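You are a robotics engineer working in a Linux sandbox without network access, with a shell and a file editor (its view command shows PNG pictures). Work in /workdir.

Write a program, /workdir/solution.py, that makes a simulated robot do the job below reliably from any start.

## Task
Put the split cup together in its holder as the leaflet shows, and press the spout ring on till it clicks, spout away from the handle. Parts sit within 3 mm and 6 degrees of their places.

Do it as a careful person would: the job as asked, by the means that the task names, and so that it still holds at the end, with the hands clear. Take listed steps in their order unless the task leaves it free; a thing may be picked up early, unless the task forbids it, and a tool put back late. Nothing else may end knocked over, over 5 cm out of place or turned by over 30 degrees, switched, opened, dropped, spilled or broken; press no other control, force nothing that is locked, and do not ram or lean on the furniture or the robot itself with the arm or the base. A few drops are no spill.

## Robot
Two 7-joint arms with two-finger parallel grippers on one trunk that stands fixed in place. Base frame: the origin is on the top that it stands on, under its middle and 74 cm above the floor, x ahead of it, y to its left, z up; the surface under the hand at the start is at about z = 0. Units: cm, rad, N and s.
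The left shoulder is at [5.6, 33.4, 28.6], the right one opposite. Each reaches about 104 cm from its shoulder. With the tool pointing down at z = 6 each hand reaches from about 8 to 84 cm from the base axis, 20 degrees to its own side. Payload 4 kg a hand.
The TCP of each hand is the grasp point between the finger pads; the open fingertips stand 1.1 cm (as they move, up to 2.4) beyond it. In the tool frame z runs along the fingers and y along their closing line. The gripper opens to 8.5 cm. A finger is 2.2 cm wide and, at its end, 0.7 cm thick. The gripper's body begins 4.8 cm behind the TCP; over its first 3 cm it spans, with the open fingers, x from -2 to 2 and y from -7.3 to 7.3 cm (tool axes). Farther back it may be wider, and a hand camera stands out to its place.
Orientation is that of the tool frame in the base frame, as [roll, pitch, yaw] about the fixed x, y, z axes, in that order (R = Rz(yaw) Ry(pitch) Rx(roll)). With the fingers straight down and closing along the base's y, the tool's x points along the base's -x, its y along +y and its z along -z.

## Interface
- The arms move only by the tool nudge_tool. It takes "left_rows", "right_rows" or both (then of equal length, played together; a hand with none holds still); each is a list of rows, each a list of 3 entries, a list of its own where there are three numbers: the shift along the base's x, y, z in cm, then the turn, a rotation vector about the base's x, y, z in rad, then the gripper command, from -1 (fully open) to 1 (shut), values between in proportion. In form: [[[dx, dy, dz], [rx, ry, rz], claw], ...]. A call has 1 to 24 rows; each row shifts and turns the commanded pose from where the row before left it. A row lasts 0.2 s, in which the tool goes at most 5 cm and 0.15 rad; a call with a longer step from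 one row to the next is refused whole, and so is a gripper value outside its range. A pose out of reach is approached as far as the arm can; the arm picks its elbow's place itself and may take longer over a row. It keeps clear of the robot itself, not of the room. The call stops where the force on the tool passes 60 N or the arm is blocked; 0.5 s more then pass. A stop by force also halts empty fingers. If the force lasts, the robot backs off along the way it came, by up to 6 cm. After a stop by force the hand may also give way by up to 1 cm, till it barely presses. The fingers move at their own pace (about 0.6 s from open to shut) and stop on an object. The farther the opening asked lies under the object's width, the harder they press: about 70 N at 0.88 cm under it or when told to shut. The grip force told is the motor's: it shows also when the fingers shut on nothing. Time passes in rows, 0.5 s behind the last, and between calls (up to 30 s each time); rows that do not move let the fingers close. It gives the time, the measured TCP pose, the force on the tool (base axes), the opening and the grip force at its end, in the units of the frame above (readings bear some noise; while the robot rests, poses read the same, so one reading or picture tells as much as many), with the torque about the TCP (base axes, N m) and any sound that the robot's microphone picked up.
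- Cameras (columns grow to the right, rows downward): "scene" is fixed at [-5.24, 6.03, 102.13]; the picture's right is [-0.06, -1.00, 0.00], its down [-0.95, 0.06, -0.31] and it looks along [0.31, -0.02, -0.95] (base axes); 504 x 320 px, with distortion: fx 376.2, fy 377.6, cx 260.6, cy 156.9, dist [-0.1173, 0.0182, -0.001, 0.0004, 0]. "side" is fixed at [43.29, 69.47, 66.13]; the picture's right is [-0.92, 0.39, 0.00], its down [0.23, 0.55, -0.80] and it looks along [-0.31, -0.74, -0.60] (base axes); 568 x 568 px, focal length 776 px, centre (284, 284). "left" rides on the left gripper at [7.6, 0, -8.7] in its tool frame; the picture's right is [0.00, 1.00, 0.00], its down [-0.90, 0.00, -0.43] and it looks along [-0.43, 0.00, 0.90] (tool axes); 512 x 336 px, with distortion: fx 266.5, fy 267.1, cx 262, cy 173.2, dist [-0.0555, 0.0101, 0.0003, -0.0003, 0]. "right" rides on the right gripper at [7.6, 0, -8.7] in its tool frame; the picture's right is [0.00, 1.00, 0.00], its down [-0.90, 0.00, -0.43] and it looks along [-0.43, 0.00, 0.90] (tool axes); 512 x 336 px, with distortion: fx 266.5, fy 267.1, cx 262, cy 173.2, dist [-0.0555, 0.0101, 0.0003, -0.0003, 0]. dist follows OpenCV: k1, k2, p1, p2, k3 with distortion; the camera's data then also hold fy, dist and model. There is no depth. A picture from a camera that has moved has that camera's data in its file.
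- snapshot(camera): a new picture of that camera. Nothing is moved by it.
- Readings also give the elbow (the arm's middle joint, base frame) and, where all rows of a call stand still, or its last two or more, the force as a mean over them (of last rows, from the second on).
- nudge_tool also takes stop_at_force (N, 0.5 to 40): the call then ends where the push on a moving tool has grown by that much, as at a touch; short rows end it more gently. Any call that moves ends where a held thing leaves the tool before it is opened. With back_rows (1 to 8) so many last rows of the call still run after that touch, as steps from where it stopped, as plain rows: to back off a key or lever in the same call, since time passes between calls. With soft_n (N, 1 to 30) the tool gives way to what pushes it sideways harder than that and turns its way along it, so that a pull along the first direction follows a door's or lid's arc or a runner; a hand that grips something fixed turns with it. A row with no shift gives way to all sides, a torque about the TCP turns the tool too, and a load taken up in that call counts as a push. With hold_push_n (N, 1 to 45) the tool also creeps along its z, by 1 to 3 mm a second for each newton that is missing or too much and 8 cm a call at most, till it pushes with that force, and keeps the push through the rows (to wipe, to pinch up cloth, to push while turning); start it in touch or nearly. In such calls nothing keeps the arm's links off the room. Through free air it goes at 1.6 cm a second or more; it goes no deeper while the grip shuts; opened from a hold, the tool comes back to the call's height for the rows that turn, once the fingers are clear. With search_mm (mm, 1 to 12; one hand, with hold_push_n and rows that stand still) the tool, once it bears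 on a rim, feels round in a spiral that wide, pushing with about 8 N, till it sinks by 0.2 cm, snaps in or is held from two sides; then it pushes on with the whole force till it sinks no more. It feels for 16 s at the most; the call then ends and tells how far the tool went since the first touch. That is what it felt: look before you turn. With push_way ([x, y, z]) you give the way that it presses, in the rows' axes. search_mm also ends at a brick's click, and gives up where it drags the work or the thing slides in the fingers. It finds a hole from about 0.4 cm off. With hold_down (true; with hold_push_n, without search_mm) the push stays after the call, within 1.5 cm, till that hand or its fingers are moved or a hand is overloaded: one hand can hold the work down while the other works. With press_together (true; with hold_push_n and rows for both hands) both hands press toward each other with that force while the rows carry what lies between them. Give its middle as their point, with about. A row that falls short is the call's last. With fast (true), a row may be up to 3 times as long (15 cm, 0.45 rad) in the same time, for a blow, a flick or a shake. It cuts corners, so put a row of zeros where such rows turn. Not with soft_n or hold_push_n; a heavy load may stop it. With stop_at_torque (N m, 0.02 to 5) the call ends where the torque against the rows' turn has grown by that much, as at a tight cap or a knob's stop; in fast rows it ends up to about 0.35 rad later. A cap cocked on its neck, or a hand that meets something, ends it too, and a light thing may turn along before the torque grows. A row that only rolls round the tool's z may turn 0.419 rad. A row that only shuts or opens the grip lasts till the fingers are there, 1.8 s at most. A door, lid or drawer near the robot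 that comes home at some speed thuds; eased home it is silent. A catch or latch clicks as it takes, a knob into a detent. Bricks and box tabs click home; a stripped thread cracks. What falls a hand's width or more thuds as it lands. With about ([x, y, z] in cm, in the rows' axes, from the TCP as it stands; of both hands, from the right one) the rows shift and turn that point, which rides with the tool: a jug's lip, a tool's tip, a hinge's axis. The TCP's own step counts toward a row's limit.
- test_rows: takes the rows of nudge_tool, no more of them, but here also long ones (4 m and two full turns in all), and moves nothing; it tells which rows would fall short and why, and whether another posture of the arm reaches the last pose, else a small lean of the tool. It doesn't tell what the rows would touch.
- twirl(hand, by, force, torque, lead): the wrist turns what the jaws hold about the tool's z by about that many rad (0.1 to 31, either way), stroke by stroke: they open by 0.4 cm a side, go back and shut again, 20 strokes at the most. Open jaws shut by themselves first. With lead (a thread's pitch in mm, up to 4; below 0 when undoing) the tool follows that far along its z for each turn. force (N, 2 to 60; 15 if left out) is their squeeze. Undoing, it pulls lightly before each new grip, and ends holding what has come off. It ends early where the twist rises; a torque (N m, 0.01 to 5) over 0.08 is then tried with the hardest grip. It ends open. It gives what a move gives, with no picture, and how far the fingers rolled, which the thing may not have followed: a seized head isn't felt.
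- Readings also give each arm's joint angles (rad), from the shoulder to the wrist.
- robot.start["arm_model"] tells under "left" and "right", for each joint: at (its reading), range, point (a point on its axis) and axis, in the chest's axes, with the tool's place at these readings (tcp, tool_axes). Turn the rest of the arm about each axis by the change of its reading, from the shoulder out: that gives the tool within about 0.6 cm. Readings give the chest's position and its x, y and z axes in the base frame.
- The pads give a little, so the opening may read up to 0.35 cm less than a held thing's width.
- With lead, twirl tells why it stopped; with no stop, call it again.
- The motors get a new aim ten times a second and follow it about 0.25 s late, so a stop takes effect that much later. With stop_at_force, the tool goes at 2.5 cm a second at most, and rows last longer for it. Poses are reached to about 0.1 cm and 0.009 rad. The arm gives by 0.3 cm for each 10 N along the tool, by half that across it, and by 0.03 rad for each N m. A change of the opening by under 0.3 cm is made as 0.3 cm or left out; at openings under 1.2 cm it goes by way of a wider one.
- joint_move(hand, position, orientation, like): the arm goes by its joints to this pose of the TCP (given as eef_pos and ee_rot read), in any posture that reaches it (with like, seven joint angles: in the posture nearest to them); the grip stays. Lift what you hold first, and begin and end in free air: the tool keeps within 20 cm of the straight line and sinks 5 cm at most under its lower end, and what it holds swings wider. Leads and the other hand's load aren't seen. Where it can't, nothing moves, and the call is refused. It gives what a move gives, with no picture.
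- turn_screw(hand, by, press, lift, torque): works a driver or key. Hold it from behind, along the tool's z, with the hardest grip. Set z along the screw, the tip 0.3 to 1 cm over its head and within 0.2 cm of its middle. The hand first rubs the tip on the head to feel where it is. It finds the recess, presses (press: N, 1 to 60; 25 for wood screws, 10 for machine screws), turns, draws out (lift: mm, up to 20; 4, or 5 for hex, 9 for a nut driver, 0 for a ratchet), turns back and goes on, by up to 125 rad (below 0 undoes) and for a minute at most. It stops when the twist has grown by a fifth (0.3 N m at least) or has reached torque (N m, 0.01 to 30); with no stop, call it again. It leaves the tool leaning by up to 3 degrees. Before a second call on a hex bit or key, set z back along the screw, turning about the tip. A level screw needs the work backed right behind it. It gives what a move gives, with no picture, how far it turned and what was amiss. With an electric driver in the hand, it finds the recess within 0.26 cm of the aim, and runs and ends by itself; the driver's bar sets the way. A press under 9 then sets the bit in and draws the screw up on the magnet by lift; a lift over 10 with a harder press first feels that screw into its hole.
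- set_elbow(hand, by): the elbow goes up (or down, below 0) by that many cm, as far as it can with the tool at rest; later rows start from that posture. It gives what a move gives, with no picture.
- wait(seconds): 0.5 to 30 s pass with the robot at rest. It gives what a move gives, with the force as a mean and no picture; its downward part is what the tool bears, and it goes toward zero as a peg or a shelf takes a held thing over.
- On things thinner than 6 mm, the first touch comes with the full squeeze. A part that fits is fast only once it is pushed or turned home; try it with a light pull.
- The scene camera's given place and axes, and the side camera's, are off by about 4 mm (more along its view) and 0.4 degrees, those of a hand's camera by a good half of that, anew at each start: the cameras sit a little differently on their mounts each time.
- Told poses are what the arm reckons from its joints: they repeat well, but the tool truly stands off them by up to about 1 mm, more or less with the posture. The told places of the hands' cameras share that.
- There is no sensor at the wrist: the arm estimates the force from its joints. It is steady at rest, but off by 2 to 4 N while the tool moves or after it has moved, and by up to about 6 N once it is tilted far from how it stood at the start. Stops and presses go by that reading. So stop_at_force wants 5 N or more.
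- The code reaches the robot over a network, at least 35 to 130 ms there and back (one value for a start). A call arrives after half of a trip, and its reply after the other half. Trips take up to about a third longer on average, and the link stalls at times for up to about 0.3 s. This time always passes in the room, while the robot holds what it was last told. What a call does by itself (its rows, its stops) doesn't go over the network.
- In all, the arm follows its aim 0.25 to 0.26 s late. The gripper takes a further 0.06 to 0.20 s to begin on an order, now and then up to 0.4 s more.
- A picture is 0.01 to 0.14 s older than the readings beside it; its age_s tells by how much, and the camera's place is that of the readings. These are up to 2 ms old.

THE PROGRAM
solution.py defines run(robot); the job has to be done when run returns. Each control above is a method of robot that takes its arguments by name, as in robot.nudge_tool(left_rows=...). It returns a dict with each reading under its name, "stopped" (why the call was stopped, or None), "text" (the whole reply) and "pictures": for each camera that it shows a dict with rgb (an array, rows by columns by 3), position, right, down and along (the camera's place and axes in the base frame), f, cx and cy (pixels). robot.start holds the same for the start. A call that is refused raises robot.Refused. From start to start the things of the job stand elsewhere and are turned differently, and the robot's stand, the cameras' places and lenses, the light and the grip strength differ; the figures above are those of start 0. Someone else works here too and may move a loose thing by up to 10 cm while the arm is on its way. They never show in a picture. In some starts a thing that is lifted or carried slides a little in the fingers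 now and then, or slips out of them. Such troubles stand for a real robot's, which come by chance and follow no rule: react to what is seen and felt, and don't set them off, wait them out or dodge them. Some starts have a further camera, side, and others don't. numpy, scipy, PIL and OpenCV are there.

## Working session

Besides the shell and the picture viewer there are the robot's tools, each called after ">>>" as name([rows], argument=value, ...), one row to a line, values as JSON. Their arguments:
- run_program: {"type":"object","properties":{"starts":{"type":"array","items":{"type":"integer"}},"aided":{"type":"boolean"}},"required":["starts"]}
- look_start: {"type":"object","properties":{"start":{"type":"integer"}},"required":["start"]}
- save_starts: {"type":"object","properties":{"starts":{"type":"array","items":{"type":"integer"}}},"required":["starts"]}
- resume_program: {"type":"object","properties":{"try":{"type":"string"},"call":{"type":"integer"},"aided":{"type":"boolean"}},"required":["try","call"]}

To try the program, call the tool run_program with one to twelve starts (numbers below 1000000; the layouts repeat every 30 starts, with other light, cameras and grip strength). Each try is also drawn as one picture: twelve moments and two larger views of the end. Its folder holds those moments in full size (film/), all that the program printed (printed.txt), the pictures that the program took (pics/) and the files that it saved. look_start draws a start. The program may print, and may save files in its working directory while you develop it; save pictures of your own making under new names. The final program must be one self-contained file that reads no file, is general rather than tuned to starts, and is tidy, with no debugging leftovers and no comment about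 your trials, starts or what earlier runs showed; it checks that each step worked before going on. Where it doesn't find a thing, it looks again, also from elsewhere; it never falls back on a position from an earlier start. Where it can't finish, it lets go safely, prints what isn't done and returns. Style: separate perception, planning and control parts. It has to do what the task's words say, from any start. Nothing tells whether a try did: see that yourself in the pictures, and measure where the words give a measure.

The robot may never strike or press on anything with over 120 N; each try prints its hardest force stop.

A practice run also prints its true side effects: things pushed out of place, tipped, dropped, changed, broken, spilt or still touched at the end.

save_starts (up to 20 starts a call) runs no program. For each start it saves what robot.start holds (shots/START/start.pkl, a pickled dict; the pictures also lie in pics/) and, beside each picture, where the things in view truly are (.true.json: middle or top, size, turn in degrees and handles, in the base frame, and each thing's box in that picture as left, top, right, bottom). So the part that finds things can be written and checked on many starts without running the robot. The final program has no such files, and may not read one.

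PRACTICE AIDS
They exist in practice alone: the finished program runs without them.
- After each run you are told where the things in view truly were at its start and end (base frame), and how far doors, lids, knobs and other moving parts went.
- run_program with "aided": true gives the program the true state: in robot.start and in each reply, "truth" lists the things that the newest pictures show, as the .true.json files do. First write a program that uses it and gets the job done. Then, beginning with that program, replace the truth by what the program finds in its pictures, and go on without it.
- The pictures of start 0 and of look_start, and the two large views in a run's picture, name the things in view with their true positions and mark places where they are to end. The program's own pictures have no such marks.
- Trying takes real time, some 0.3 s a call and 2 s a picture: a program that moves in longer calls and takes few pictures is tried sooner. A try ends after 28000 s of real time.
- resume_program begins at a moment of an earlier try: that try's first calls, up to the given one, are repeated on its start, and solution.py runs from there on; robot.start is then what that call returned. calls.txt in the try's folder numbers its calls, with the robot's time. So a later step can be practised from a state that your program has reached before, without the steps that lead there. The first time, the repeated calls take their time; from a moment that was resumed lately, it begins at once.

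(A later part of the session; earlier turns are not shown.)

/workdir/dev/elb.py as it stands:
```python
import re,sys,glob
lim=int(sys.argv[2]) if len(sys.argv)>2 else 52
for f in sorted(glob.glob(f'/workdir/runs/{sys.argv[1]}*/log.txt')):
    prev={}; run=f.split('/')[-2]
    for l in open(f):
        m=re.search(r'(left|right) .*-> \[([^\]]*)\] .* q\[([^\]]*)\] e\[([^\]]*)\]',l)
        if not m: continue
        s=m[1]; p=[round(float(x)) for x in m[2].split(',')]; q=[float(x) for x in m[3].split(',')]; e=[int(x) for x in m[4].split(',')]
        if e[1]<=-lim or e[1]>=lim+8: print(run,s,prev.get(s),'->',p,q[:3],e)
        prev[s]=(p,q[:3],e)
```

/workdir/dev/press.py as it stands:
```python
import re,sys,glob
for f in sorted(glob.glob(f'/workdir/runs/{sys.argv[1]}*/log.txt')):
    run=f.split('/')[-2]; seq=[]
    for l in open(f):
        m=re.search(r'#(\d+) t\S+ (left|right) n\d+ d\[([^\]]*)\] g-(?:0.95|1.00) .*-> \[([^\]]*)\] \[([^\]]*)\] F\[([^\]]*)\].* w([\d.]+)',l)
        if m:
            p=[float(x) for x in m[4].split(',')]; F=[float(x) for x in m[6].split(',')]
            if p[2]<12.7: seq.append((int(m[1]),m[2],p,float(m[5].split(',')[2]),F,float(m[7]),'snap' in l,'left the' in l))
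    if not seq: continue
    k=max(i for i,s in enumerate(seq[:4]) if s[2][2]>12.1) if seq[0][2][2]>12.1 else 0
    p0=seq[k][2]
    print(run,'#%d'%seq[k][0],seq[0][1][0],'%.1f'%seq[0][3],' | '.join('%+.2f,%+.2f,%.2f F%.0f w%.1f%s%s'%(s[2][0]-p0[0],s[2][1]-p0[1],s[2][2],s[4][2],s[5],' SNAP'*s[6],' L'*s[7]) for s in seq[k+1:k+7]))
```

```bash
cd /workdir; cat src/f_planning.py
```

```text
# =====================================================================================
# Planning
# =====================================================================================

DOWN = np.diag([-1.0, 1.0, -1.0, 1.0])
WRIST = (0, 0, -31.0)
TWIST_LIMIT, TILT_LIMIT = 2.75, 1.0
CLEAR, ROUTE_ROOM = 3.0, 1.5
FAR_LOOK, NEAR_LOOK, HOVER, BACK_OFF = 10.0, 3.5, 12.5, 6.0


def tool_pose(at, yaw, lean=0.0):
    """Fingers down. At yaw 0 the camera is on the -x side; a lean tips the wrist away from it."""
    return pose(at, (0, 0, yaw)) @ pose(turn=(0, lean, 0)) @ DOWN


def backed(tool, by):
    moved = tool.copy()
    moved[:3, 3] -= by * tool[:3, 2]
    return moved


# Where the hands wait, and the joint angles that either arm should have there.
PARKED = {"left": tool_pose((35, 42, 38), np.pi), "right": tool_pose((35, -42, 38), np.pi)}
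PARKED_JOINTS = [-0.3, 0.0, 0.0, 1.6, 0.0, 1.5, 0.3]

# Two rounds of places from which the hand cameras see the whole table.
STATIONS = [[("right", tool_pose((26, -32, 38), np.pi / 2)), ("right", tool_pose((38, -8, 38), np.pi, 0.2)),
             ("left", tool_pose((26, 28, 38), -np.pi / 2)), ("left", tool_pose((24, 8, 38), np.pi))],
            [("left", tool_pose((42, 22, 38), np.pi, 0.2)), ("left", tool_pose((16, 10, 38), -np.pi / 2)),
             ("right", tool_pose((42, -26, 38), np.pi, 0.2)), ("right", tool_pose((16, -12, 38), np.pi / 2)),
             ("right", tool_pose((30, 0, 38), np.pi / 2))]]


# --- Ways for a hand. ------------------------------------------------------------------

def heading(tool):
    return np.arctan2(-tool[1, 0] - tool[0, 1], tool[1, 1] - tool[0, 0])


def tilt_of(tool):
    return np.arccos(min(1.0, max(-1.0, -tool[2, 2])))


def heading_and_tilt(tool):
    """A tool's orientation as a turn about the vertical after a tilt about a level axis."""
    yaw = heading(tool)
    return yaw, Rotation.from_matrix((upright(0, 0, -yaw) @ tool @ DOWN)[:3, :3]).as_rotvec()


def bearing(side, tool):
    """Direction of the wrist from its arm's shoulder."""
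    x, y, _ = apply(tool, WRIST) - SHOULDERS[side]
    return np.arctan2(y, x)


def twist_of(side, tool):
    """About how far the last joint stands from the middle of its range."""
    return wrap(heading(tool) - bearing(side, tool) + np.pi)


def turn_for(side, start, twist, goal):
    """The change of heading from start to goal that keeps the last joint within its range."""
    return twist_of(side, goal) - twist + wrap(bearing(side, goal) - bearing(side, start))


def strain(side, tool):
    """Zero for a pose that an arm reaches with ease, infinite for one that it can't."""
    reach = np.linalg.norm(apply(tool, WRIST) - SHOULDERS[side])
    nearness = max((31 - reach) / 5.5, (reach - 66) / 7, (abs(twist_of(side, tool)) - 2) / (TWIST_LIMIT - 2))
    return np.inf if nearness > 1 else max(nearness, 0) ** 2


def effort(side, tool):
    """What it costs an arm, in tilt and strain, to come to a pose along its fingers."""
    tilt = tilt_of(tool)
    if tilt > TILT_LIMIT:
        return np.inf
    return 2 * tilt ** 2 + strain(side, tool) + strain(side, backed(tool, FAR_LOOK))


def between(start, goal, turn=None, step=4.0, swing=0.13):
    """Poses along a straight move, without the first; turn is the change of heading."""
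    (yaw, tilt), (last_yaw, last_tilt) = heading_and_tilt(start), heading_and_tilt(goal)
    turn = wrap(last_yaw - yaw) if turn is None else turn
    shift = goal[:3, 3] - start[:3, 3]
    angle = np.hypot(turn, np.linalg.norm(last_tilt - tilt) * 1.2)
    count = max(1, int(np.ceil(max(np.linalg.norm(shift) / step, angle / swing))))
    return [pose(start[:3, 3] + share * shift, (yaw + share * turn) * UP)
            @ pose(turn=tilt + share * (last_tilt - tilt)) @ DOWN
            for share in np.arange(1, count + 1) / count]


def gap(body, other):
    """Room between two bodies, up to CLEAR."""
    relative = inverse(other.frame) @ body.frame
    return min(other.shape.nearest(apply(relative, body.shape.feelers), CLEAR),
               body.shape.nearest(apply(inverse(relative), other.shape.feelers), CLEAR))


def room_for(load, tool, obstacles):
    """Least room between the obstacles or the table and the load, whose poses are in the tool frame."""
    room = CLEAR
    for carried in load:
        body = Body(carried.shape, tool @ carried.frame)
        corners = apply(body.frame, body.shape.corners)
        low, high = corners.min(0) - CLEAR, corners.max(0) + CLEAR
        room = min(room, corners[:, 2].min())
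        for other in obstacles:
            theirs = apply(other.frame, other.shape.corners)
            if np.all(theirs.min(0) < high) and np.all(theirs.max(0) > low):
                room = min(room, gap(body, other))
    return room


def empty_hand(opening):
    return [Body(gripper(opening), np.eye(4))]


def round_shoulder(side, path, step):
    """The path, bent outward where it would bring the wrist too near its shoulder."""
    offsets = np.array([apply(tool, WRIST) for tool in path]) - SHOULDERS[side]
    least = min(29.0, *np.linalg.norm(offsets[[0, -1]], axis=1))
    lacks = np.sqrt(np.maximum(least ** 2 - offsets[:, 2] ** 2, 0)) - np.linalg.norm(offsets[:, :2], axis=1)
    bent = [shifted(tool, max(lack, 0) * way) for tool, lack, way in zip(path, lacks, unit(offsets * (1, 1, 0)))]
    return [tool for a, b in zip(bent, bent[1:]) for tool in between(a, b, step=step + 0.9, swing=0.145)]


def gate(side, tool):
    """The pose on an arm's own side of the table from which it goes to its parking place by the joints."""
    home = PARKED[side]
    return shifted(home, (np.clip(tool[1, 3] / home[1, 3], 0.35, 1.0) - 1) * home[1, 3] * Y)


def set_back(wall, load, ends):
    """No height clears the wall, so a way may come as near to it as its ends do."""
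    room = min(room_for(load, at_height(tool, 50), [wall]) for tool in ends)
    return wall._replace(frame=shifted(wall.frame, max(0, ROUTE_ROOM + 0.2 - room) * X))


def routes(side, start, twist, goal, load, obstacles, step):
    """Ways, in legs, from start to goal that keep clear of the obstacles: level ones first, then sloping
    ones, then those on which the fingers are set upright."""
    turn = turn_for(side, start, twist, goal)
    obstacles = [set_back(body, load, (start, goal)) if body.shape is WALL else body for body in obstacles]
    ends = min(room_for(load, start, obstacles), room_for(load, goal, obstacles))
    low, high = sorted((start[2, 3], goal[2, 3]))
    heights = [high + rise for rise in (0, 4, 8, 13, 19, 26, 34) if high + rise < 50]
    heights[2:2] = np.arange(high - 6, low - 5, -6)
    tilted = max(tilt_of(start), tilt_of(goal)) > 0.1
    for straighten, height in product((False, True)[:1 + tilted], heights):
        first, last = (at_height(tool, max(height, tool[2, 3])) for tool in (start, goal))
        a, b = (tool_pose(tool[:3, 3], heading(tool)) if straighten else tool for tool in (first, last))
        across = between(a, b, turn, step)
        across = between(first, a) + across + between(b, last) if straighten else across
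        across = round_shoulder(side, [first] + across, step)
        if any(room_for(load, tool, obstacles) < ROUTE_ROOM for tool in [first] + across):
            continue
        rise, fall = (between(a, b, 0, step) if abs(a[2, 3] - b[2, 3]) > 0.01 else []
                      for a, b in ((start, first), (last, goal)))
        if all(room_for(load, tool, obstacles) >= min(ends, 1.0) - 0.3 for tool in rise + fall):
            yield [leg for leg in (rise, across, fall) if leg]


def way_out(start, load, obstacles, length):
    """Where to go from a tight place: straight up, unless back along the fingers is clearer."""
    ends = shifted(start, length * UP), backed(start, length)
    up, back = (min(room_for(load, tool, obstacles) for tool in between(start, end, 0, 1.0)[2:]) for end in ends)
    return ends[1] if up < min(back, 1.0) - 0.1 and back > 0.2 else ends[0]


# --- Grips. ----------------------------------------------------------------------------

# tool is the tool's pose in the part's frame; width is the part's between the pads. From that
# pose the open fingers feel their way on by up to feel, until they touch what the part lies on.
Grip = namedtuple("Grip", "tool width opening cost feel", defaults=(0.0, 0.0))
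LEANS = np.linspace(-0.8, 0.8, 9)
LET_GO = 1.0


def swung(way, axis, angle):
    return Rotation.from_rotvec(angle * axis).apply(way)


def pinches(point, way, across, depth, width, *more):
    """Grips, with the camera on either side, that come along way, close along across and whose
    fingertips reach by depth past the point."""
    grips = []
    for closing in (across, -across):
        tool = pose(point)
        tool[:3, :3] = np.column_stack([np.cross(closing, way), closing, way])
        grips.append(Grip(backed(tool, fingertip(width) - depth), width, *more))
    return grips


def skims(point, down, across, lean, width, opening, cost):
    """Grips of a part lying with the direction down on a top, which the fingertips touch at the point."""
    way = swung(down, across, lean)
    along_tip = swung(way, across, np.sign(lean) * np.pi / 2) * abs(np.sign(lean))
    slant = 1 / np.cos(lean)
    return pinches(point + 1.1 * along_tip, way, across, -0.45 * slant, width, opening, cost, 0.85 * slant)


def divider_grips(width):
    """Grips that suit the cup, by the edges of the tab, and further ones for moving the divider."""
    final, others = [], []
    for lean in LEANS[4:]:
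        final += pinches((0, 0, 8.25 + 0.4 * lean), swung(-UP, Y, lean), Y, 0.55, TAB_WIDTH, 4.2)
    for lean in (0.7, 0.8, 0.9):
        final += skims((0.15, 0, 8.6), X, Y, lean, TAB_WIDTH, 4.2, 0.5)
    for lean in (-0.8, -0.4, 0, 0.4, 0.8):
        others += skims((0.15, 0, 8.9 - 0.4 * abs(lean)), X, Y, lean, TAB_WIDTH, 4.2, 0.5)
        for y in np.array([-1, 1]) * max(2.7, width / 2 - 1.3):
            others += skims((0.15, y, DIVIDER_BODY / 2), X, UP, lean, DIVIDER_BODY, FULL_OPENING, 0.7)
        if width < DIVIDER_BODY:
            for z in (1.5, 3.75, 6.0):
                others += skims((0.15, 0, z), X, Y, lean, width, FULL_OPENING, 0.3)
        for y, z in [(y, z) for y in (-1, 0, 1) for z in (-1, 0, 1) if y or z]:
            point = (0, y * (width / 2 - 0.9), 8.6 if (y, z) == (0, 1) else 3.75 + 2.85 * z)
            others += pinches(point, swung(unit(-y * Y - z * UP), X, lean), X, 0.7, 0.3, 2.2)
    return final, others


def handle_grips():
    """Grips that suit the rail, across the loop, and further ones for moving the handle."""
    final, others = [], []
    for opening in (4.0, 2.8):
        for lean in LEANS:
            final += pinches((0, 0.7 + 0.6 * abs(lean), 4.2), swung(-UP, X, lean), X, 2.4 - abs(lean),
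                             1.45, opening, (4 - opening) / 3)
        for lean in (-0.7, -0.35, 0):
            others += pinches((0, 1.2, 2.4), swung(-Y, X, lean), X, 1.0, 1.45, opening, (4 - opening) / 3)
    for lean in LEANS:
        others += pinches((0, 0, 3.6), swung(-UP, Y, lean), Y, 1.6 - 0.6 * abs(lean), 4.38, 6.2)
        others += pinches((0, -1.6, 4.0), swung(-UP, X, lean), X, 1.0, 2.2, 3.8, 0.3)
    for lean in LEANS[::2]:
        for across, width in ((Y, 4.38), (UP, HANDLE_TOP)):
            others += skims((0.6, 0, 2.4), X, across, lean, width, width + 1.8, 0.2)
    return final, others


def ring_grips():
    """Grips of the collar's wall."""
    final = []
    for angle in np.linspace(-2.4, 2.4, 13):
        out = swung(Y, UP, angle)
        for lean in LEANS[1:-1]:
            final += pinches(4.48 * out + (1.8 + 0.7 * abs(lean)) * UP, swung(-UP, out, lean), out, 0.6,
                             0.4, 2.2, 0.3 * abs(angle))
    return final, []


def with_twins(kind, grips):
    return [grip._replace(tool=twin @ grip.tool) for grip in grips for twin in kind.twins]


_GRIPS = {**{kind: divider_grips(DIVIDER_WIDTHS[kind.colour]) for kind in DIVIDERS},
          HANDLE: handle_grips(), RING: ring_grips()}
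FINAL_GRIPS = {kind: with_twins(kind, final) for kind, (final, _) in _GRIPS.items()}
ALL_GRIPS = {kind: with_twins(kind, final + others) for kind, (final, others) in _GRIPS.items()}


def centred(held, grip):
    """A part's pose in the tool after the closing fingers have pushed it between them."""
    planned = inverse(grip.tool)
    turn = turn_between(planned, held) * (0, 1, 0)
    shift = apply(held, grip.tool[:3, 3]) * (1, 0, 1)
    return pose(shift, turn) @ planned


# --- Plans: which hand takes which part how, and where to. -----------------------------

Plan = namedtuple("Plan", "cost side part grip goal")


def direct_plans(part, goal):
    """Plans that bring a part to its goal in one grip, rated by the arm's effort alone."""
    found = []
    for grip in FINAL_GRIPS[part.kind]:
        for side in SHOULDERS:
            cost = grip.cost + effort(side, part.where @ grip.tool)
            if np.isfinite(cost):
                found += [Plan(cost + effort(side, end @ grip.tool), side, part, grip, end)
                          for end in (goal @ twin for twin in part.kind.twins)]
    return [plan for plan in found if np.isfinite(plan.cost)]


def openness(spots, obstacles):
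    """How good spots on the table are: with room round them, and in easy reach of both hands."""
    spots = np.asarray(spots) * (1, 1, 0) + UP
    room = np.min([body.shape.distance(apply(inverse(body.frame), spots)) for body in obstacles], 0)
    reach = np.linalg.norm(spots[:, None, :2] - np.array(list(SHOULDERS.values()))[:, :2], axis=2)
    return np.minimum(room, 11) - 0.4 * np.maximum(28 - reach.min(1), 0) - 0.06 * np.maximum(reach.max(1) - 55, 0)


def free_spots(obstacles, count):
    """(cost, spot) pairs for the most open spots on the table."""
    spots = np.array([(x, y, 0.0) for x in range(14, 54, 2) for y in range(-44, 45, 2)])
    best = best_distinct(zip(openness(spots, obstacles), spots), count, lambda a, b: np.linalg.norm(a - b) < 14)
    return [(0.5 * (best[0][0] - merit), spot) for merit, spot in best]


def resting_places(scene, part, goal):
    """(cost, pose) pairs for a part on free places of the table; the cost is that of going on from there."""
    places, obstacles = [], scene.bodies(part)
    for cost, (x, y, _) in free_spots(obstacles, 3):
        for down in part.kind.downs:
            for rest in turned(part.kind.shape.resting(down), step=np.pi / 4):
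                there = Part(part.kind, ON_TABLE, shifted(rest, (x, y, 0)))
                onward = next(clear_plans(direct_plans(there, goal), obstacles), None)
                places.append((cost + (onward.cost if onward else 10.0), there.where))
    return places


def put_downs(side, part, grip, places):
    """Plans to lay a held part on one of the places, or as near to its attitude as the hand can tilt."""
    found = []
    for cost, rest in places:
        tool = rest @ grip.tool
        excess = max(0.0, tilt_of(tool) - 0.85)
        if excess < 0.8:
            if excess:
                tipped = nudged(tool, np.concatenate([np.zeros(3), excess * unit(turn_onto(tool[:3, 2], -UP))]))
                rest = part.kind.shape.raised(tipped @ inverse(grip.tool), 0)
                tool = rest @ grip.tool
            lift = max(0.0, -gripper(grip.width).underside(tool)) * UP
            found.append(Plan(cost + 7 * excess + effort(side, tool), side, part, grip, shifted(rest, lift)))
    return [plan for plan in found if np.isfinite(plan.cost)]


def staging_plans(part, places):
    """Plans that bring a part to a place from which it can be taken anew."""
    found = []
    for grip in ALL_GRIPS[part.kind]:
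        for side in SHOULDERS:
            cost = grip.cost + effort(side, part.where @ grip.tool)
            if np.isfinite(cost):
                best = sorted(put_downs(side, part, grip, places), key=lambda plan: plan.cost)[:4]
                found += [plan._replace(cost=plan.cost + cost) for plan in best]
    return found


def can_be_taken(part, obstacles):
    return any(min(effort(side, part.where @ grip.tool) for side in SHOULDERS) < 2
               and pick_cost(part, grip, obstacles, 0.6) < np.inf for grip in ALL_GRIPS[part.kind])


def slides(part, obstacles):
    """(cost, shift) pairs that bring a part to where a grip has room, or at least toward the open."""
    shape, lengths, found = part.kind.shape, np.arange(1.5, 16, 1.5), []
    middle, lifted = apply(part.where, shape.middle), shifted(part.where, 0.6 * UP)
    for way in revolve([(1, 0)], np.arange(24) * np.pi / 12):
        shifts = lengths[:, None] * way
        gaps = [min(gap(Body(shape, shifted(lifted, shift)), other) for other in obstacles) for shift in shifts]
        squeeze = np.maximum.accumulate(np.maximum(np.negative(gaps), 0))
        gains = openness(middle + shifts, obstacles) - openness([middle], obstacles)
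        costs = np.where(squeeze < 0.75, 5 * squeeze + 0.15 * lengths - gains, np.inf)
        found += [(costs[n], gains[n], shifts[n]) for n in np.argsort(costs)[::2] if np.isfinite(costs[n])]
    rated = []
    for cost, gain, shift in sorted(found, key=lambda row: row[0])[:30]:
        freed = can_be_taken(Part(part.kind, ON_TABLE, shifted(part.where, shift)), obstacles)
        if freed or gain > 0.5:
            rated.append((cost + 4 * (not freed), shift))
    return sorted(rated, key=lambda pair: pair[0])[:8]


def drag_plans(part, obstacles):
    """Plans to pull a part that no grip reaches into the open, with shut fingertips pressed on its top."""
    shape, back, ways = part.kind.shape, inverse(part.where), slides(part, obstacles)
    middle, found = apply(part.where, shape.middle), []
    for offset in np.array([(x, y, 0) for x in (-2, 0, 2) for y in (-2, 0, 2)]):
        above = middle + offset + 20 * UP
        depth = shape.first_hit(apply(back, above), apply(back, [above - UP]))[0]
        for yaw, lean in product(np.arange(12) * np.pi / 6, (0, -0.45, 0.45)) if np.isfinite(depth) else []:
            tool = backed(tool_pose(above - (depth - 0.7 - 1.1 * abs(lean)) * UP, yaw, lean), fingertip(0))
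            grip = Grip(back @ tool, 0.0, 0.0, 0.3 * np.linalg.norm(offset))
            for side, (cost, shift) in product(SHOULDERS, ways):
                cost += grip.cost + effort(side, tool) + strain(side, shifted(tool, shift))
                found.append(Plan(cost, side, part, grip, shifted(part.where, shift)))
    return [plan for plan in found if np.isfinite(plan.cost)]


def pick_cost(part, grip, obstacles, least=0.25):
    """What it costs, in tight room and poor sight, to take a part with this grip."""
    tool, room = part.where @ grip.tool, CLEAR
    for by in (0, NEAR_LOOK / 2, NEAR_LOOK, FAR_LOOK):
        room = min(room, room_for(empty_hand(grip.opening), backed(tool, by), obstacles))
        if room < least:
            return np.inf
    alike = [apply(inverse(tool), body.frame[:3, 3]) for body in obstacles if body.colour == part.kind.colour]
    blends = any(-5 < x < 0 and abs(y) < 3 for x, y, _ in alike)
    return 2 * max(0, 1.3 - room) + 0.5 * blends


def has_room_to_end(plan, obstacles):
    """A drag needs room all along its way; a part held by its very edge may be let go a little high."""
    grip = plan.grip
    end = shifted(plan.goal @ grip.tool, (0.3 + grip.feel / 2) * UP)
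    tools = [end, backed(end, BACK_OFF)] if grip.width else between(plan.part.where @ grip.tool, end, step=1.5)
    return all(room_for(empty_hand(grip.width + LET_GO), tool, obstacles) > 0.1 for tool in tools)


def clear_plans(candidates, bodies, tried=()):
    """The plans that have room at both ends, the best first; tried lists the (side, tool pose) of earlier picks."""
    queue = sorted((plan.cost, n, False, plan) for n, plan in enumerate(candidates))
    picks = {}
    while queue:
        cost, n, checked, plan = heapq.heappop(queue)
        if checked:
            yield plan._replace(cost=cost)
            continue
        obstacles = [body for body in bodies if body.frame is not plan.part.where]
        key = plan.part, id(plan.grip)
        if key not in picks:
            picks[key] = pick_cost(plan.part, plan.grip, obstacles)
        if np.isfinite(picks[key]) and has_room_to_end(plan, obstacles):
            tool = plan.part.where @ plan.grip.tool
            repeats = sum(side == plan.side and np.all(np.less(gap_between(tool, other), (3, 0.3)))
                          for side, other in tried)
            if repeats < 3:
                heapq.heappush(queue, (cost + picks[key] + 1.5 * repeats, n, True, plan))


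def plan_paths(plan, start, twist):
    """The legs of a plan in outline, for asking the arm whether it reaches along them."""
    pick, put = plan.part.where @ plan.grip.tool, plan.goal @ plan.grip.tool
    look, level = backed(pick, FAR_LOOK), plan.part.kind.shape.raised(plan.goal, HOVER + 2) @ plan.grip.tool
    lifted, high = at_height(pick, level[2, 3]), at_height(look, max(look[2, 3], start[2, 3] - 12))

    def across(a, twist, b):
        return round_shoulder(plan.side, [a] + between(a, b, turn_for(plan.side, a, twist, b)), 4.0)

    return [across(start, twist, high), [look, pick, lifted],
            across(lifted, twist_of(plan.side, lifted), level), [put]]


# --- Poses for looking and pressing. ---------------------------------------------------

def over_cup(side, cup, twist):
    """A pose from which the hand's camera sees the cup and its holder from close by."""
    tool = tool_pose(apply(cup, (0, 0, 20)), 0)
    return tool_pose(tool[:3, 3], bearing(side, tool) + np.pi + twist)


def round_point(point, obstacles):
    """(side, tool pose) pairs from which the hand cameras see a point on the table from three sides."""
    stations = []
    for yaw in (0, 2.1, 4.2):
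        tools = [(abs(skew) + height / 10 - back / 10, upright(*point[:2], yaw + skew) @ tool_pose((-back, 0, height), 0))
                 for skew in (0, 0.6, -0.6) for height in (22, 30) for back in (8, 0)]
        rated = sorted(((cost + 2 * strain(side, tool), side, tool) for cost, tool in tools for side in SHOULDERS),
                       key=lambda row: row[0])
        stations += islice(((side, tool) for cost, side, tool in rated if np.isfinite(cost)
                            and room_for(empty_hand(FULL_OPENING), tool, obstacles) > 2), 1)
    return sorted(stations, key=lambda station: (station[0], twist_of(*station)))


def press_poses(scene, ring):
    """(side, tool pose in the cup) pairs with a fingertip on the collar at either side, the best first."""
    height = RING_RESTS + RING_TOP + fingertip(FULL_OPENING)
    tools = [tool_pose((0, 0, height), yaw + skew) for yaw in (np.pi / 2, -np.pi / 2) for skew in (0, 0.6, -0.6)]
    rated = [(strain(side, scene.cup @ tool) + 0.5 * abs(tool[0, 0]), side, tool)
             for side in SHOULDERS for tool in tools
             if room_for(empty_hand(FULL_OPENING), scene.cup @ tool, scene.bodies(ring)) > 0.3]
    return [(side, tool) for cost, side, tool in sorted(rated, key=lambda row: row[0]) if np.isfinite(cost)]
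```

```bash
cd /workdir; ls runs/025_start96; grep -n "PLAN right 0.05" runs/025_start96/log.txt; awk '/PLAN right 0.05/{f=1} f{print; n++} n>40{exit}' runs/025_start96/log.txt | cut -c1-420
```

```text
calls.txt
film
film.png
log.txt
pics
printed.txt
solution.py
169:PLAN right 0.05 blue divider [17.26 28.82  0.55 -0.07  0.21  3.99] grip 2.4 4.2 0.0 tilt 0.0 0.0 to [28.   5.   5.7]
PLAN right 0.05 blue divider [17.26 28.82  0.55 -0.07  0.21  3.99] grip 2.4 4.2 0.0 tilt 0.0 0.0 to [28.   5.   5.7]
   #162 t267.2 right n1 d[0. 0. 0.] g0.01  -> [34.98, -41.99, 37.97] [-3.14, -0.004, 0.001] F[0.3, 0.8, -1.2] T[-0.13, 0.11, 0.09] w4.15 q[-0.4, -0.0, -0.1, 1.6, -0.0, 1.5, 0.3] e[5, -33, 71] 
   #163 test right hand would fall short: row 10, 11, 12 (row 10: the arm would meet the other arm; short by 3.7 cm and 0.0 rad; another posture of the arm reaches the last pose)
   #164 test right hand would fall short: row 11, 12, 13, 14 (row 11: joint 6 at its end (1 is at the shoulder); short by 5.0 cm and 0.0 rad; another posture of the arm reaches the last pose)
   #166 t272.7 right n22 d[-17.63  70.86 -17.26] g0.01  -> [17.26, 28.84, 20.6] [-3.136, 0.002, 0.07] F[0.0, -1.2, -1.2] T[0.07, 0.0, 0.03] w4.15 q[1.1, 0.9, -0.7, 0.9, 0.6, 1.5, -1.6] e[21, -2, 54] 
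   #167 snapshot {'camera': 'right'} pic 30
FOLLOW blue divider [0.85] [17.31 28.88  0.57  0.05 -0.65  3.9 ] was [17.26 28.82  0.55 -0.07  0.21  3.99]
   #168 t276.1 right n7 d[-0.18  0.01 -6.49] g0.01 {'stop_at_force': 12} -> [17.15, 28.83, 14.12] [-3.135, -0.01, 0.07] F[-1.1, -2.9, 0.0] T[0.28, -0.29, 0.07] w4.15 q[1.1, 1.0, -0.7, 1.0, 0.6, 1.3, -1.6] e[21, -2, 52] 
   #169 snapshot {'camera': 'right'} pic 31
FOLLOW blue divider [0.75] [17.32 28.86  0.58  0.04 -0.85  3.6 ] was [17.31 28.88  0.57  0.05 -0.65  3.9 ]
   #170 t278.2 right n4 d[ 0.01 -0.01 -3.49] g0.01 {'stop_at_force': 12} -> [17.08, 28.87, 10.64] [-3.14, -0.017, 0.061] F[0.4, 0.0, 0.3] T[-0.16, 0.04, 0.01] w4.15 q[1.1, 1.0, -0.7, 1.0, 0.6, 1.3, -1.7] e[21, -1, 51] 
   #171 t279.0 right n1 d[ 0.07 -0.02  0.07] g0.01  -> [17.15, 28.82, 10.76] [-3.14, -0.017, 0.061] F[-0.3, -0.6, -1.4] T[0.13, 0.09, 0.14] w4.15 q[1.1, 1.0, -0.7, 1.0, 0.6, 1.3, -1.7] e[21, -1, 51] 
   #172 t280.2 right n1 d[0. 0. 0.] g1.00  -> [17.14, 28.82, 10.75] [-3.14, -0.017, 0.061] F[-0.4, -0.6, -1.4] T[0.13, 0.05, 0.14] w2.41 q[1.1, 1.0, -0.7, 1.0, 0.6, 1.3, -1.7] e[21, -1, 51] 
GRIP [-0.03  0.02 -0.02  0.08  0.12  0.1 ] 2.41 [-0.4 -0.6 -1.4]
   #173 t282.8 right n13 d[ 0.  0. 10.] g1.00  -> [17.17, 28.81, 16.7] [-3.136, -0.017, 0.061] F[1.0, -1.7, -1.0] T[0.28, 0.01, -0.07] w2.41 q[1.1, 1.0, -0.7, 0.9, 0.6, 1.4, -1.6] e[21, -2, 53] ['right hand out of reach, approached as far as the arm can: row 9 (row 9: the arm would meet the other arm; short by 0.8 cm and 0.0 rad)']
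TROUBLE the right hand was stopped: out of reach
   #174 t283.6 right n13 d[ 0.  0. 10.] g1.00  -> [17.17, 28.82, 16.71] [-3.136, -0.017, 0.061] F[1.0, -1.7, -1.1] T[0.28, 0.0, -0.07] w2.41 q[1.1, 1.0, -0.7, 0.9, 0.6, 1.4, -1.6] e[21, -2, 53] ['right hand out of reach, approached as far as the arm can: row 1 (row 1: the arm would meet the other arm; short by 0.8 cm and 0.0 rad)']
   #175 test right hand would fall short: row 1, 2, 3 (row 1: the arm would meet the other arm; short by 2.6 cm and 0.0 rad; another posture of the arm reaches the last pose)
   #176 test right hand would fall short: row 1, 2, 3, 4, 5 (row 1: the arm would meet the other arm; short by 2.7 cm and 0.0 rad; another posture of the arm reaches the last pose)
   #177 test right hand would fall short: row 1, 2, 3, 4, 5, 6, 7, 8 (row 1: the arm would meet the other arm; short by 2.9 cm and 0.0 rad; another posture of the arm reaches the last pose)
   #178 test right hand would fall short: row 1, 2, 3, 4 (row 1: the arm would meet the other arm; short by 2.6 cm and 0.0 rad; another posture of the arm reaches the last pose)
   #179 test right hand would fall short: row 1, 2, 3, 4, 5, 6, 8, 9 (row 1: the arm would meet the other arm; short by 2.7 cm and 0.0 rad; another posture of the arm reaches the last pose)
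   #180 test right hand would fall short: row 1, 2, 3, 4, 5, 6, 7, 8, 9, 10, 11 (row 1: the arm would meet the other arm; short by 2.9 cm and 0.0 rad; another posture of the arm reaches the last pose)
   #181 test right hand would fall short: row 1, 2, 3 (row 1: the arm would meet the other arm; short by 2.6 cm and 0.0 rad; another posture of the arm reaches the last pose)
   #182 test right hand would fall short: row 1, 2, 3, 4, 5, 6, 7 (row 1: the arm would meet the other arm; short by 2.7 cm and 0.0 rad; another posture of the arm reaches the last pose)
   #183 test right hand would fall short: row 1, 2, 3, 4, 5, 6, 7, 8, 9, 10, 11 (row 1: the arm would meet the other arm; short by 2.9 cm and 0.0 rad; another posture of the arm reaches the last pose)
   #184 test right hand would fall short: row 1, 2, 3, 5, 6, 7, 8, 9, 10 (row 1: the arm would meet the other arm; short by 2.6 cm and 0.0 rad; another posture of the arm reaches the last pose)
   #185 test right hand would fall short: row 1, 2, 3, 4, 5, 6, 7, 8, 9, 10, 11, 12 (row 1: the arm would meet the other arm; short by 2.7 cm and 0.0 rad; another posture of the arm reaches the last pose)
   #186 test right hand would fall short: row 1, 2, 3, 4, 5, 6, 7, 8, 9, 10, 11, 12, 13, 14, 15, 16 (row 1: the arm would meet the other arm; short by 2.9 cm and 0.0 rad; another posture of the arm reaches the las
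   #187 test right hand would fall short: row 1, 2, 3 (row 1: the arm would meet the other arm; short by 2.6 cm and 0.0 rad; another posture of the arm reaches the last pose)
   #188 test right hand would fall short: row 1, 2, 3, 4, 5, 6 (row 1: the arm would meet the other arm; short by 2.7 cm and 0.0 rad; another posture of the arm reaches the last pose)
   #189 test right hand would fall short: row 1, 2, 3, 4, 5, 6, 7, 8, 9, 10 (row 1: the arm would meet the other arm; short by 2.9 cm and 0.0 rad; another posture of the arm reaches the last pose)
   #190 test right hand would fall short: row 1, 2, 3, 4, 6, 7, 8, 9, 10, 11, 12 (row 1: the arm would meet the other arm; short by 2.6 cm and 0.0 rad; another posture of the arm reaches the last pose)
   #191 test right hand would fall short: row 1, 2, 3, 4, 5, 6, 7, 8, 9, 10, 11, 12, 13 (row 1: the arm would meet the other arm; short by 2.7 cm and 0.0 rad; another posture of the arm reaches the last pose)
   #192 test right hand would fall short: row 1, 2, 3, 4, 5, 6, 7, 8, 9, 10, 11, 12, 13, 14, 15 (row 1: the arm would meet the other arm; short by 2.9 cm and 0.0 rad; another posture of the arm reaches the last po
   #193 test right hand would fall short: row 1, 2, 3 (row 1: the arm would meet the other arm; short by 2.6 cm and 0.0 rad; another posture of the arm reaches the last pose)
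   #194 test right hand would fall short: row 1, 2, 3, 4 (row 1: the arm would meet the other arm; short by 2.7 cm and 0.0 rad; another posture of the arm reaches the last pose)
   #195 test right hand would fall short: row 1, 2, 3, 4 (row 1: the arm would meet the other arm; short by 8.7 cm and 0.0 rad; another posture of the arm reaches the last pose)
   #196 test right hand would fall short: row 1, 2 (row 1: the arm would meet the other arm; short by 5.2 cm and 0.0 rad; another posture of the arm reaches the last pose)
   #197 test right hand would fall short: row 1, 2, 3 (row 1: the arm would meet the other arm; short by 2.7 cm and 0.0 rad; another posture of the arm reaches the last pose)
   #198 test right hand would fall short: row 1, 2, 3, 4 (row 1: the arm would meet the other arm; short by 8.7 cm and 0.0 rad; another posture of the arm reaches the last pose)
```

```bash
cd /workdir; cat dev/build.sh; cat dev/hooks.py 2>/dev/null | head -80; ls dev
```

```text
#!/bin/bash
# dev build (with hooks) or final build
cd /workdir
if [ "$1" = final ]; then cat src/[a-h]_*.py | grep -v '# DEV$' > solution.py
else cat src/[a-h]_*.py dev/hooks.py $1 > solution.py; fi
python3 -c "import ast;ast.parse(open('/workdir/solution.py').read())" && wc -l solution.py


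# ---- development hooks ----
import pickle as _pk, time as _tm
np.set_printoptions(precision=3, suppress=True, linewidth=200)
_F = []
def log(*a):
    if not _F: _F.append(open("log.txt", "w"))
    _F[0].write(" ".join(str(x) for x in a) + "\n"); _F[0].flush()
_call = Link.call
_N = [0]; _P = [0]
def _logged(self, name, **kw):
    r = _call(self, name, **kw)
    _N[0] += 1
    if name == "nudge_tool":
        side = "left" if "left_rows" in kw else "right"
        rows = kw[side + "_rows"]
        opts = {k: v for k, v in kw.items() if not k.endswith("_rows")}
        extra = [l for l in r["text"].splitlines() if not l.startswith(("left_", "right_", "chest", "time_s", "truth", "stops so far")) and "joints allow" not in l]
        log(f"   #{_N[0]} t{r['time_s']} {side} n{len(rows)} d{np.sum([x[0] for x in rows],0).round(2)} g{rows[-1][2]:.2f} {opts or ''} -> {r[side+'_eef_pos']} {r[side+'_ee_rot']} F{r[side+'_force']} T{r[side+'_torque']} w{r[side+'_width']} q{np.round(r[side+'_joint angles'],1).tolist()} e{np.round(r[side+'_elbow']).astype(int).tolist()}", extra or "")
    elif name == "joint_move":
        side = kw["hand"]
        log(f"   #{_N[0]} t{r['time_s']} {side} JOINTMOVE -> {r[side+'_eef_pos']} {r[side+'_ee_rot']} q{np.round(r[side+'_joint angles'],1).tolist()} e{np.round(r[side+'_elbow']).astype(int).tolist()}", [l for l in r["text"].splitlines() if not l.startswith(("left_", "right_", "chest", "time_s", "truth"))])
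    elif name == "test_rows":
        if "fall short" in r["text"]: log(f"   #{_N[0]} test", r["text"][:200])
    else:
        _P[0] += name == "snapshot"
        log(f"   #{_N[0]} {name} {kw} pic {_P[0]}")
    return r
Link.call = _logged
def vec(T): return np.concatenate([T[:3, 3], np.degrees(Rotation.from_matrix(T[:3, :3]).as_rotvec())]).round(2)
build.sh
cs.py
e1.py
e10.py
e11.py
e2.py
e3.py
e4.py
e5.py
e6.py
e7.py
e8.py
e9.py
ed.py
elb.py
fallen.pkl
hooks.py
lg.sh
lib0.py
mont.py
p0.py
p1.py
p2.py
pics.py
press.py
q.py
qplot.py
scan.py
src_v0
src_v1
src_v2
src_v3
sum.py
t1.py
t10.py
t11.py
t12.py
t13.py
t14.py
t15.py
t16.py
t17.py
t18.py
t19.py
t2.py
t20.py
t21.py
t3.py
t4.py
t5.py
t6.py
t7.py
t8.py
t9.py
truth_.py
vis.py
```

```bash
cd /workdir; cat dev/t9.py; grep -l "meet the other arm" runs/02[15]*/log.txt | wc -l; grep -h "out of reach" runs/02[15]*/log.txt | grep -v start96 | grep -o "(row [0-9]*: [^;]*" | sed 's/(row [0-9]*: //' | sort | uniq -c; for f in runs/02[15]*/log.txt; do echo $f $(grep -c "out of reach, appr" $f) $(grep -c PARKFAIL $f); done; cat src/a_geometry.py
```

```text
from t7 import *
def scene_of(s):
    T=tr(s); sc=Scene(); sc.leaflet=T['leaflet']; sc.cup=T['cup']; sc.rack=T.get('rack')
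    dv=list(T['div'])
    for p in sc.parts:
        if p.kind is HANDLE: p.where=T['handle']
        elif p.kind is RING: p.where=T['ring']
        else:
            k=[i for i,(c,_) in enumerate(dv) if c==p.kind.colour]
            if k: p.where=dv.pop(k[0])[1]
    return sc
def desc(p): return '%s%.1f/t%.1f,%.1f/w%.1f%s'%(p.side[0],p.cost,tilt_of(p.part.where@p.grip.tool),tilt_of(p.goal@p.grip.tool),p.grip.width,'f' if p.grip.feel else '')
def solve(sc,parts,goal,depth=3):
    out=[]
    for _ in range(depth):
        p=next(clear_plans([q for part in parts for q in direct_plans(part,goal)],sc.bodies()),None)
        if p: out.append(desc(p)); p.part.where=p.goal; p.part.placed=True; return out
        p=next(clear_plans(staging_plans(parts[0],resting_places(sc,parts[0],goal)),sc.bodies()),None)
        if not p:
            p=next(clear_plans(drag_plans(parts[0],sc.bodies(parts[0])),sc.bodies()),None)
            if not p: break
            out.append('DRAG')
        out.append('S'+desc(p)+str(apply(p.goal,p.part.kind.shape.middle).round().astype(int))); k=p.part.kind
        d=min(k.downs,key=lambda d:(p.goal[:3,:3]@unit(d))[2]); fr=nudged(p.goal,np.r_[0,0,0,turn_onto(p.goal[:3,:3]@unit(d),-UP)])
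        p.part.where=k.shape.raised(fr,0)
    parts[0].placed=True; parts[0].where=goal
    return out+['NONE']
if __name__=='__main__':
  for s in map(int,sys.argv[1:]):
    sc=scene_of(s); out=[]; t=time.time()
    for kind,goal in STEPS:
        parts=[p for p in sc.loose(kind) if p.where is not None]
        out.append('>'.join(solve(sc,parts,sc.cup@goal)) if parts else '-')
    print(s,' '.join(out),round(time.time()-t,1),flush=True)
3
     47 the arm would meet the other arm
runs/021_start62/log.txt 0 0
runs/021_start64/log.txt 0 0
runs/021_start71/log.txt 0 0
runs/021_start72/log.txt 0 0
runs/021_start73/log.txt 0 0
runs/021_start74/log.txt 0 0
runs/021_start77/log.txt 0 0
runs/021_start78/log.txt 0 0
runs/021_start83/log.txt 0 0
runs/021_start86/log.txt 0 0
runs/021_start88/log.txt 0 0
runs/021_start89/log.txt 0 0
runs/025_start100/log.txt 0 0
runs/025_start105/log.txt 0 0
runs/025_start106/log.txt 0 0
runs/025_start109/log.txt 0 0
runs/025_start90/log.txt 0 0
runs/025_start91/log.txt 0 0
runs/025_start93/log.txt 0 0
runs/025_start95/log.txt 0 0
runs/025_start96/log.txt 47 36
runs/025_start97/log.txt 0 0
runs/025_start98/log.txt 0 0
runs/025_start99/log.txt 0 0
"""Assemble the split cup: five dividers, the handle, then the spout ring.

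Units are cm, rad and N. Poses are 4 x 4 matrices in the base frame, unless named otherwise.
The file has five parts: geometry, perception, planning, control and the job itself.
"""
import heapq
from collections import namedtuple
from contextlib import suppress
from dataclasses import dataclass
from functools import lru_cache
from itertools import islice, product

import cv2
import numpy as np
from scipy.ndimage import gaussian_filter, map_coordinates
from scipy.spatial import ConvexHull
from scipy.spatial.transform import Rotation

# =====================================================================================
# Geometry
# =====================================================================================

X, Y, UP = np.eye(3)


def pose(at=(0, 0, 0), turn=(0, 0, 0)):
    matrix = np.eye(4)
    matrix[:3, :3] = Rotation.from_rotvec(turn).as_matrix()
    matrix[:3, 3] = at
    return matrix


def upright(x, y, yaw, z=0.0):
    return pose((x, y, z), (0, 0, yaw))


def shifted(frame, by):
    return pose(by) @ frame


def at_height(frame, z):
    return shifted(frame, UP * (z - frame[2, 3]))


def nudged(frame, change):
    """The pose shifted by change[:3] and turned about its own origin by change[3:]."""
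    return pose(frame[:3, 3] + change[:3], change[3:]) @ pose(-frame[:3, 3]) @ frame


def apply(frame, points):
    return np.asarray(points, float) @ frame[:3, :3].T + frame[:3, 3]


def inverse(frame):
    return np.linalg.inv(frame)


def yaw_of(frame):
    return np.arctan2(frame[1, 0], frame[0, 0])


def wrap(angle):
    return (angle + np.pi) % (2 * np.pi) - np.pi


def unit(vectors):
    return vectors / (np.linalg.norm(vectors, axis=-1, keepdims=True) + 1e-12)


def turn_between(a, b):
    """Rotation vector, in the outer frame, that takes pose a's axes to pose b's."""
    return Rotation.from_matrix(b[:3, :3] @ a[:3, :3].T).as_rotvec()


def turn_onto(way, onto):
    """The shortest rotation vector that takes one direction to another."""
    axis = np.cross(way, onto)
    return np.arctan2(np.linalg.norm(axis), np.dot(way, onto)) * unit(axis + 1e-9 * Y)


def gap_between(a, b):
    """Distance and angle between two poses."""
    return np.linalg.norm(a[:3, 3] - b[:3, 3]), np.linalg.norm(turn_between(a, b))


def box(xs, ys, zs, bevel=0.0):
    """Corners of a box, with all edges bevelled if asked."""
    corners = np.array([(x, y, z) for x in xs for y in ys for z in zs], float)
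    if not bevel:
        return corners
    inward = np.sign(corners.mean(0) - corners) * bevel
    return np.vstack([corners + inward * (1 - axis) for axis in np.eye(3)])


def revolve(profile, angles):
    """Corners of the solid swept by (radius, z) points over the angles."""
    return np.array([(r * np.cos(a), r * np.sin(a), z) for r, z in profile for a in angles])


def cylinder(radius, zs, sides=24):
    return revolve([(radius, z) for z in zs], np.arange(sides) * 2 * np.pi / sides)


class Shape:
    """A union of convex solids, with sample points along its edges."""

    def __init__(self, solids, spacing=0.25):
        self.solids, self.corners = solids, np.vstack(solids)
        self.low, self.high = self.corners.min(0), self.corners.max(0)
        self.middle = (self.low + self.high) / 2
        self.radius = np.linalg.norm(self.corners - self.middle, axis=1).max()
        faces, samples = [], []
        for solid in solids:
            hull = ConvexHull(solid)
            faces.append(np.unique(hull.equations.round(6), axis=0))
            samples += self._edge_samples(hull, spacing)
        self.planes = np.tile([0.0, 0.0, 0.0, -1e3], (len(faces), max(map(len, faces)), 1))
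        for padded, planes in zip(self.planes, faces):
            padded[:len(planes)] = planes
        samples = np.array(samples)
        beside = samples[:, 0] + 0.01 * unit(samples[:, 2] + samples[:, 3])
        samples = samples[self.distance(beside) > 1e-3]
        self.points, self.tangents, self.normals_a, self.normals_b = samples.transpose(1, 0, 2)
        self.feelers = np.vstack([self.points, np.unique(self.corners.round(1), axis=0)])

    @staticmethod
    def _edge_samples(hull, spacing):
        samples = []
        for i, neighbours in enumerate(hull.neighbors):
            for k, j in enumerate(neighbours):
                first, second = hull.equations[i, :3], hull.equations[j, :3]
                if j < i or first @ second > 0.9999:
                    continue
                a, b = hull.points[np.delete(hull.simplices[i], k)]
                count = int(np.linalg.norm(b - a) / spacing + 0.3)
                samples += [(a + (b - a) * (n + 0.5) / count, unit(b - a), first, second)
                            for n in range(count)]
        return samples

    def distance(self, points):
        """Signed distance of points from the shape; too small rather than too large."""
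        heights = self.planes[..., :3] @ np.transpose(points) + self.planes[..., 3:]
        return heights.max(1).min(0)

    def nearest(self, points, limit):
        """The least distance of the points from the shape, up to the limit."""
        near = points[np.all((points > self.low - limit) & (points < self.high + limit), 1)]
        return min(limit, self.distance(near).min()) if len(near) else limit

    def first_hit(self, eye, points, margin=0.0):
        """Where rays from the eye through the points enter the shape (1 is at the point)."""
        rays, hits = points - eye, np.full(len(points), np.inf)
        miss = np.linalg.norm(np.cross(unit(rays), self.middle - eye), axis=1)
        near = np.flatnonzero(miss < self.radius + 2 * margin + 0.01)
        start = (self.planes[..., :3] @ eye + self.planes[..., 3] - margin)[..., None]
        for some in np.array_split(near, len(near) // 1000 + 1):
            slope = self.planes[..., :3] @ rays[some].T
            slope[np.abs(slope) < 1e-9] = 1e-9
            crossing = -start / slope
            enter = np.where(slope < 0, crossing, 0).max(1)
            leave = np.where(slope > 0, crossing, np.inf).min(1)
            hits[some] = np.where(enter < leave, enter, np.inf).min(0)
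        return hits

    def underside(self, frame):
        """Height of the shape's lowest point at this pose."""
        return (self.corners @ frame[2, :3]).min() + frame[2, 3]

    def raised(self, frame, z):
        """The pose moved up or down until the shape's lowest point is at height z."""
        return shifted(frame, UP * (z - self.underside(frame)))

    def resting(self, down):
        """The pose of the shape lying at the origin with this direction of it downward."""
        frame = pose(turn=turn_onto(unit(np.array(down, float)), -UP)) @ pose(-self.middle)
        return self.raised(frame, 0)

    def outline(self, eye, pixel_angle):
        """Points of the silhouette seen from the eye, and the way out of the shape at each."""
        sight = eye - self.points
        on = (np.sum(sight * self.normals_a, 1) > 0) != (np.sum(sight * self.normals_b, 1) > 0)
        points, sight = self.points[on], sight[on]
        out = unit(np.cross(sight, self.tangents[on]))
        out *= np.sign(np.sum(out * (self.normals_a + self.normals_b)[on], 1))[:, None]
        pixel = out * np.linalg.norm(sight, axis=1)[:, None] * pixel_angle
        free = np.abs(np.sum(unit(sight) * self.tangents[on], 1)) < 0.97
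        for pixels in (0.15, 2.5):
            free[free] = np.isinf(self.first_hit(eye, (points + pixels * pixel)[free]))
        return points[free], self.tangents[on][free], out[free]


# A shape at a place.
Body = namedtuple("Body", "shape frame colour", defaults=(None,))
```

```bash
cd /workdir; python3 dev/press.py 025; python3 dev/elb.py 025; grep -h "^RING" runs/025*/log.txt | cut -c1-200; grep -c "leant" runs/025*/log.txt
```

```text
025_start100 #272 l -1.6 +0.04,-0.04,11.39 F2 w8.5 | +0.05,-0.04,11.38 F6 w8.6 | +0.06,-0.04,11.36 F11 w8.6 | +0.06,-0.04,11.35 F16 w8.6 | +0.04,-0.02,11.34 F21 w8.6 | +0.04,-0.03,11.33 F26 w8.6
025_start105 #289 l -1.6 +0.07,-0.01,11.48 F2 w8.5 | +0.08,-0.02,11.46 F5 w8.5 | +0.07,-0.04,11.44 F10 w8.6 | +0.09,-0.04,11.43 F15 w8.6 | +0.10,-0.05,11.38 F19 w8.6 | +0.12,-0.06,11.36 F23 w8.6
025_start106 #274 l -1.6 +0.05,+0.00,11.39 F2 w8.5 | +0.06,-0.03,11.37 F6 w8.5 | +0.06,-0.02,11.36 F9 w8.6 | +0.05,-0.02,11.35 F13 w8.6 | +0.08,-0.04,11.33 F18 w8.6 | +0.06,-0.04,11.31 F22 w8.6
025_start109 #272 l -1.6 -0.04,-0.02,11.49 F2 w8.5 | -0.03,-0.03,11.48 F5 w8.5 | -0.03,-0.05,11.46 F10 w8.6 | -0.03,-0.06,11.45 F14 w8.6 | -0.02,-0.06,11.44 F19 w8.6 | +0.00,-0.05,11.42 F23 w8.6
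025_start90 #289 l -1.6 -0.06,+0.01,11.40 F2 w8.5 | -0.04,-0.01,11.38 F6 w8.6 | -0.03,-0.03,11.36 F11 w8.6 | -0.02,-0.04,11.35 F17 w8.6 | -0.03,-0.04,11.34 F22 w8.6 | -0.02,-0.04,11.32 F28 w8.6
025_start91 #281 l -1.6 +0.06,-0.09,11.38 F-0 w8.5 | +0.06,-0.09,11.37 F3 w8.5 | +0.08,-0.09,11.35 F8 w8.6 | +0.08,-0.09,11.34 F12 w8.6 | +0.09,-0.09,11.33 F16 w8.6 | +0.11,-0.07,11.31 F23 w8.6
025_start93 #250 l -1.6 +0.00,-0.02,11.41 F-0 w8.5 | +0.01,-0.03,11.40 F3 w8.5 | +0.02,-0.04,11.39 F7 w8.6 | +0.03,-0.04,11.37 F11 w8.6 | +0.05,-0.05,11.35 F15 w8.6 | +0.07,-0.07,11.34 F21 w8.6
025_start95 #283 l -1.6 +0.00,-0.06,11.42 F2 w8.5 | +0.00,-0.07,11.40 F5 w8.5 | -0.01,-0.07,11.37 F10 w8.6 | +0.00,-0.07,11.36 F15 w8.6 | +0.01,-0.07,11.35 F19 w8.6 | +0.01,-0.08,11.34 F24 w8.6
025_start97 #332 l -1.6 +0.00,+0.01,11.44 F3 w8.5 | +0.02,-0.02,11.42 F6 w8.5 | +0.02,-0.03,11.41 F10 w8.6 | +0.02,-0.03,11.39 F15 w8.6 | +0.03,-0.04,11.38 F19 w8.6 | +0.00,-0.02,11.27 F24 w8.6 SNAP
025_start98 #271 l -1.6 -0.02,+0.02,11.43 F2 w8.5 | -0.02,+0.02,11.41 F6 w8.5 | -0.01,+0.02,11.38 F11 w8.6 | +0.01,+0.02,11.35 F16 w8.6 | +0.02,+0.02,11.34 F21 w8.6 | +0.04,+0.01,11.33 F26 w8.6
025_start99 #199 r 1.4 -0.07,-1.99,6.29 F1 w8.5 | -0.03,-2.86,3.00 F1 w8.5 | -0.07,-3.05,2.11 F1 w8.5 | +21.06,-43.19,8.03 F-1 w8.5 | -3.90,-14.72,12.28 F0 w8.5 | -3.90,-14.79,12.25 F1 w8.5
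025_start99 right ([43, -17, 22], [0.0, 0.4, -0.5], [21, -33, 68]) -> [50, -35, 9] [-0.8, 1.0, -0.3] [31, -57, 53]
025_start99 right ([50, -35, 9], [-0.8, 1.0, -0.3], [31, -57, 53]) -> [50, -30, 5] [-0.7, 1.0, -0.4] [33, -56, 50]
025_start99 right ([50, -30, 5], [-0.7, 1.0, -0.4], [33, -56, 50]) -> [50, -28, 3] [-0.7, 1.1, -0.4] [35, -56, 49]
025_start99 right ([50, -28, 3], [-0.7, 1.1, -0.4], [35, -56, 49]) -> [50, -27, 2] [-0.6, 1.1, -0.4] [35, -56, 49]
025_start99 right ([50, -27, 2], [-0.6, 1.1, -0.4], [35, -56, 49]) -> [50, -27, 2] [-0.6, 1.1, -0.4] [35, -56, 49]
025_start99 right ([50, -27, 2], [-0.6, 1.1, -0.4], [35, -56, 49]) -> [50, -27, 2] [-0.6, 1.1, -0.4] [35, -56, 49]
025_start99 right ([50, -27, 2], [-0.6, 1.1, -0.4], [35, -56, 49]) -> [50, -27, 12] [-0.7, 0.9, -0.4] [31, -53, 56]
RING 0.56 [-0.07 -0.04 -0.07  0.16  0.04  0.21]
RING 0.57 [-0.06 -0.07 -0.06  0.17  0.02 -0.18]
RING 0.69 [ 0.06 -0.   -0.09  0.11  0.01 -1.28]
RING 0.61 [-0.11 -0.13 -0.11  0.08  0.03 -0.15]
RING 0.61 [ 0.07 -0.1  -0.03  0.18 -0.   -0.36]
RING 0.66 [ 0.06 -0.02 -0.09  0.19  0.   -0.32]
RING 0.6 [-0.01 -0.05 -0.1   0.07  0.   -0.47]
RING 0.64 [-0.09 -0.02 -0.09  0.22  0.    0.33]
RING 0.59 [-0.05 -0.07 -0.    0.18  0.03  1.06]
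RING 0.59 [-0.03  0.06 -0.05  0.13  0.01 -0.42]
RING 0.61 [-0.06 -0.12 -0.02  0.19  0.02  0.19]
runs/025_start100/log.txt:0
runs/025_start105/log.txt:0
runs/025_start106/log.txt:0
runs/025_start109/log.txt:0
runs/025_start90/log.txt:0
runs/025_start91/log.txt:0
runs/025_start93/log.txt:0
runs/025_start95/log.txt:0
runs/025_start96/log.txt:0
runs/025_start97/log.txt:0
runs/025_start98/log.txt:0
runs/025_start99/log.txt:0
```

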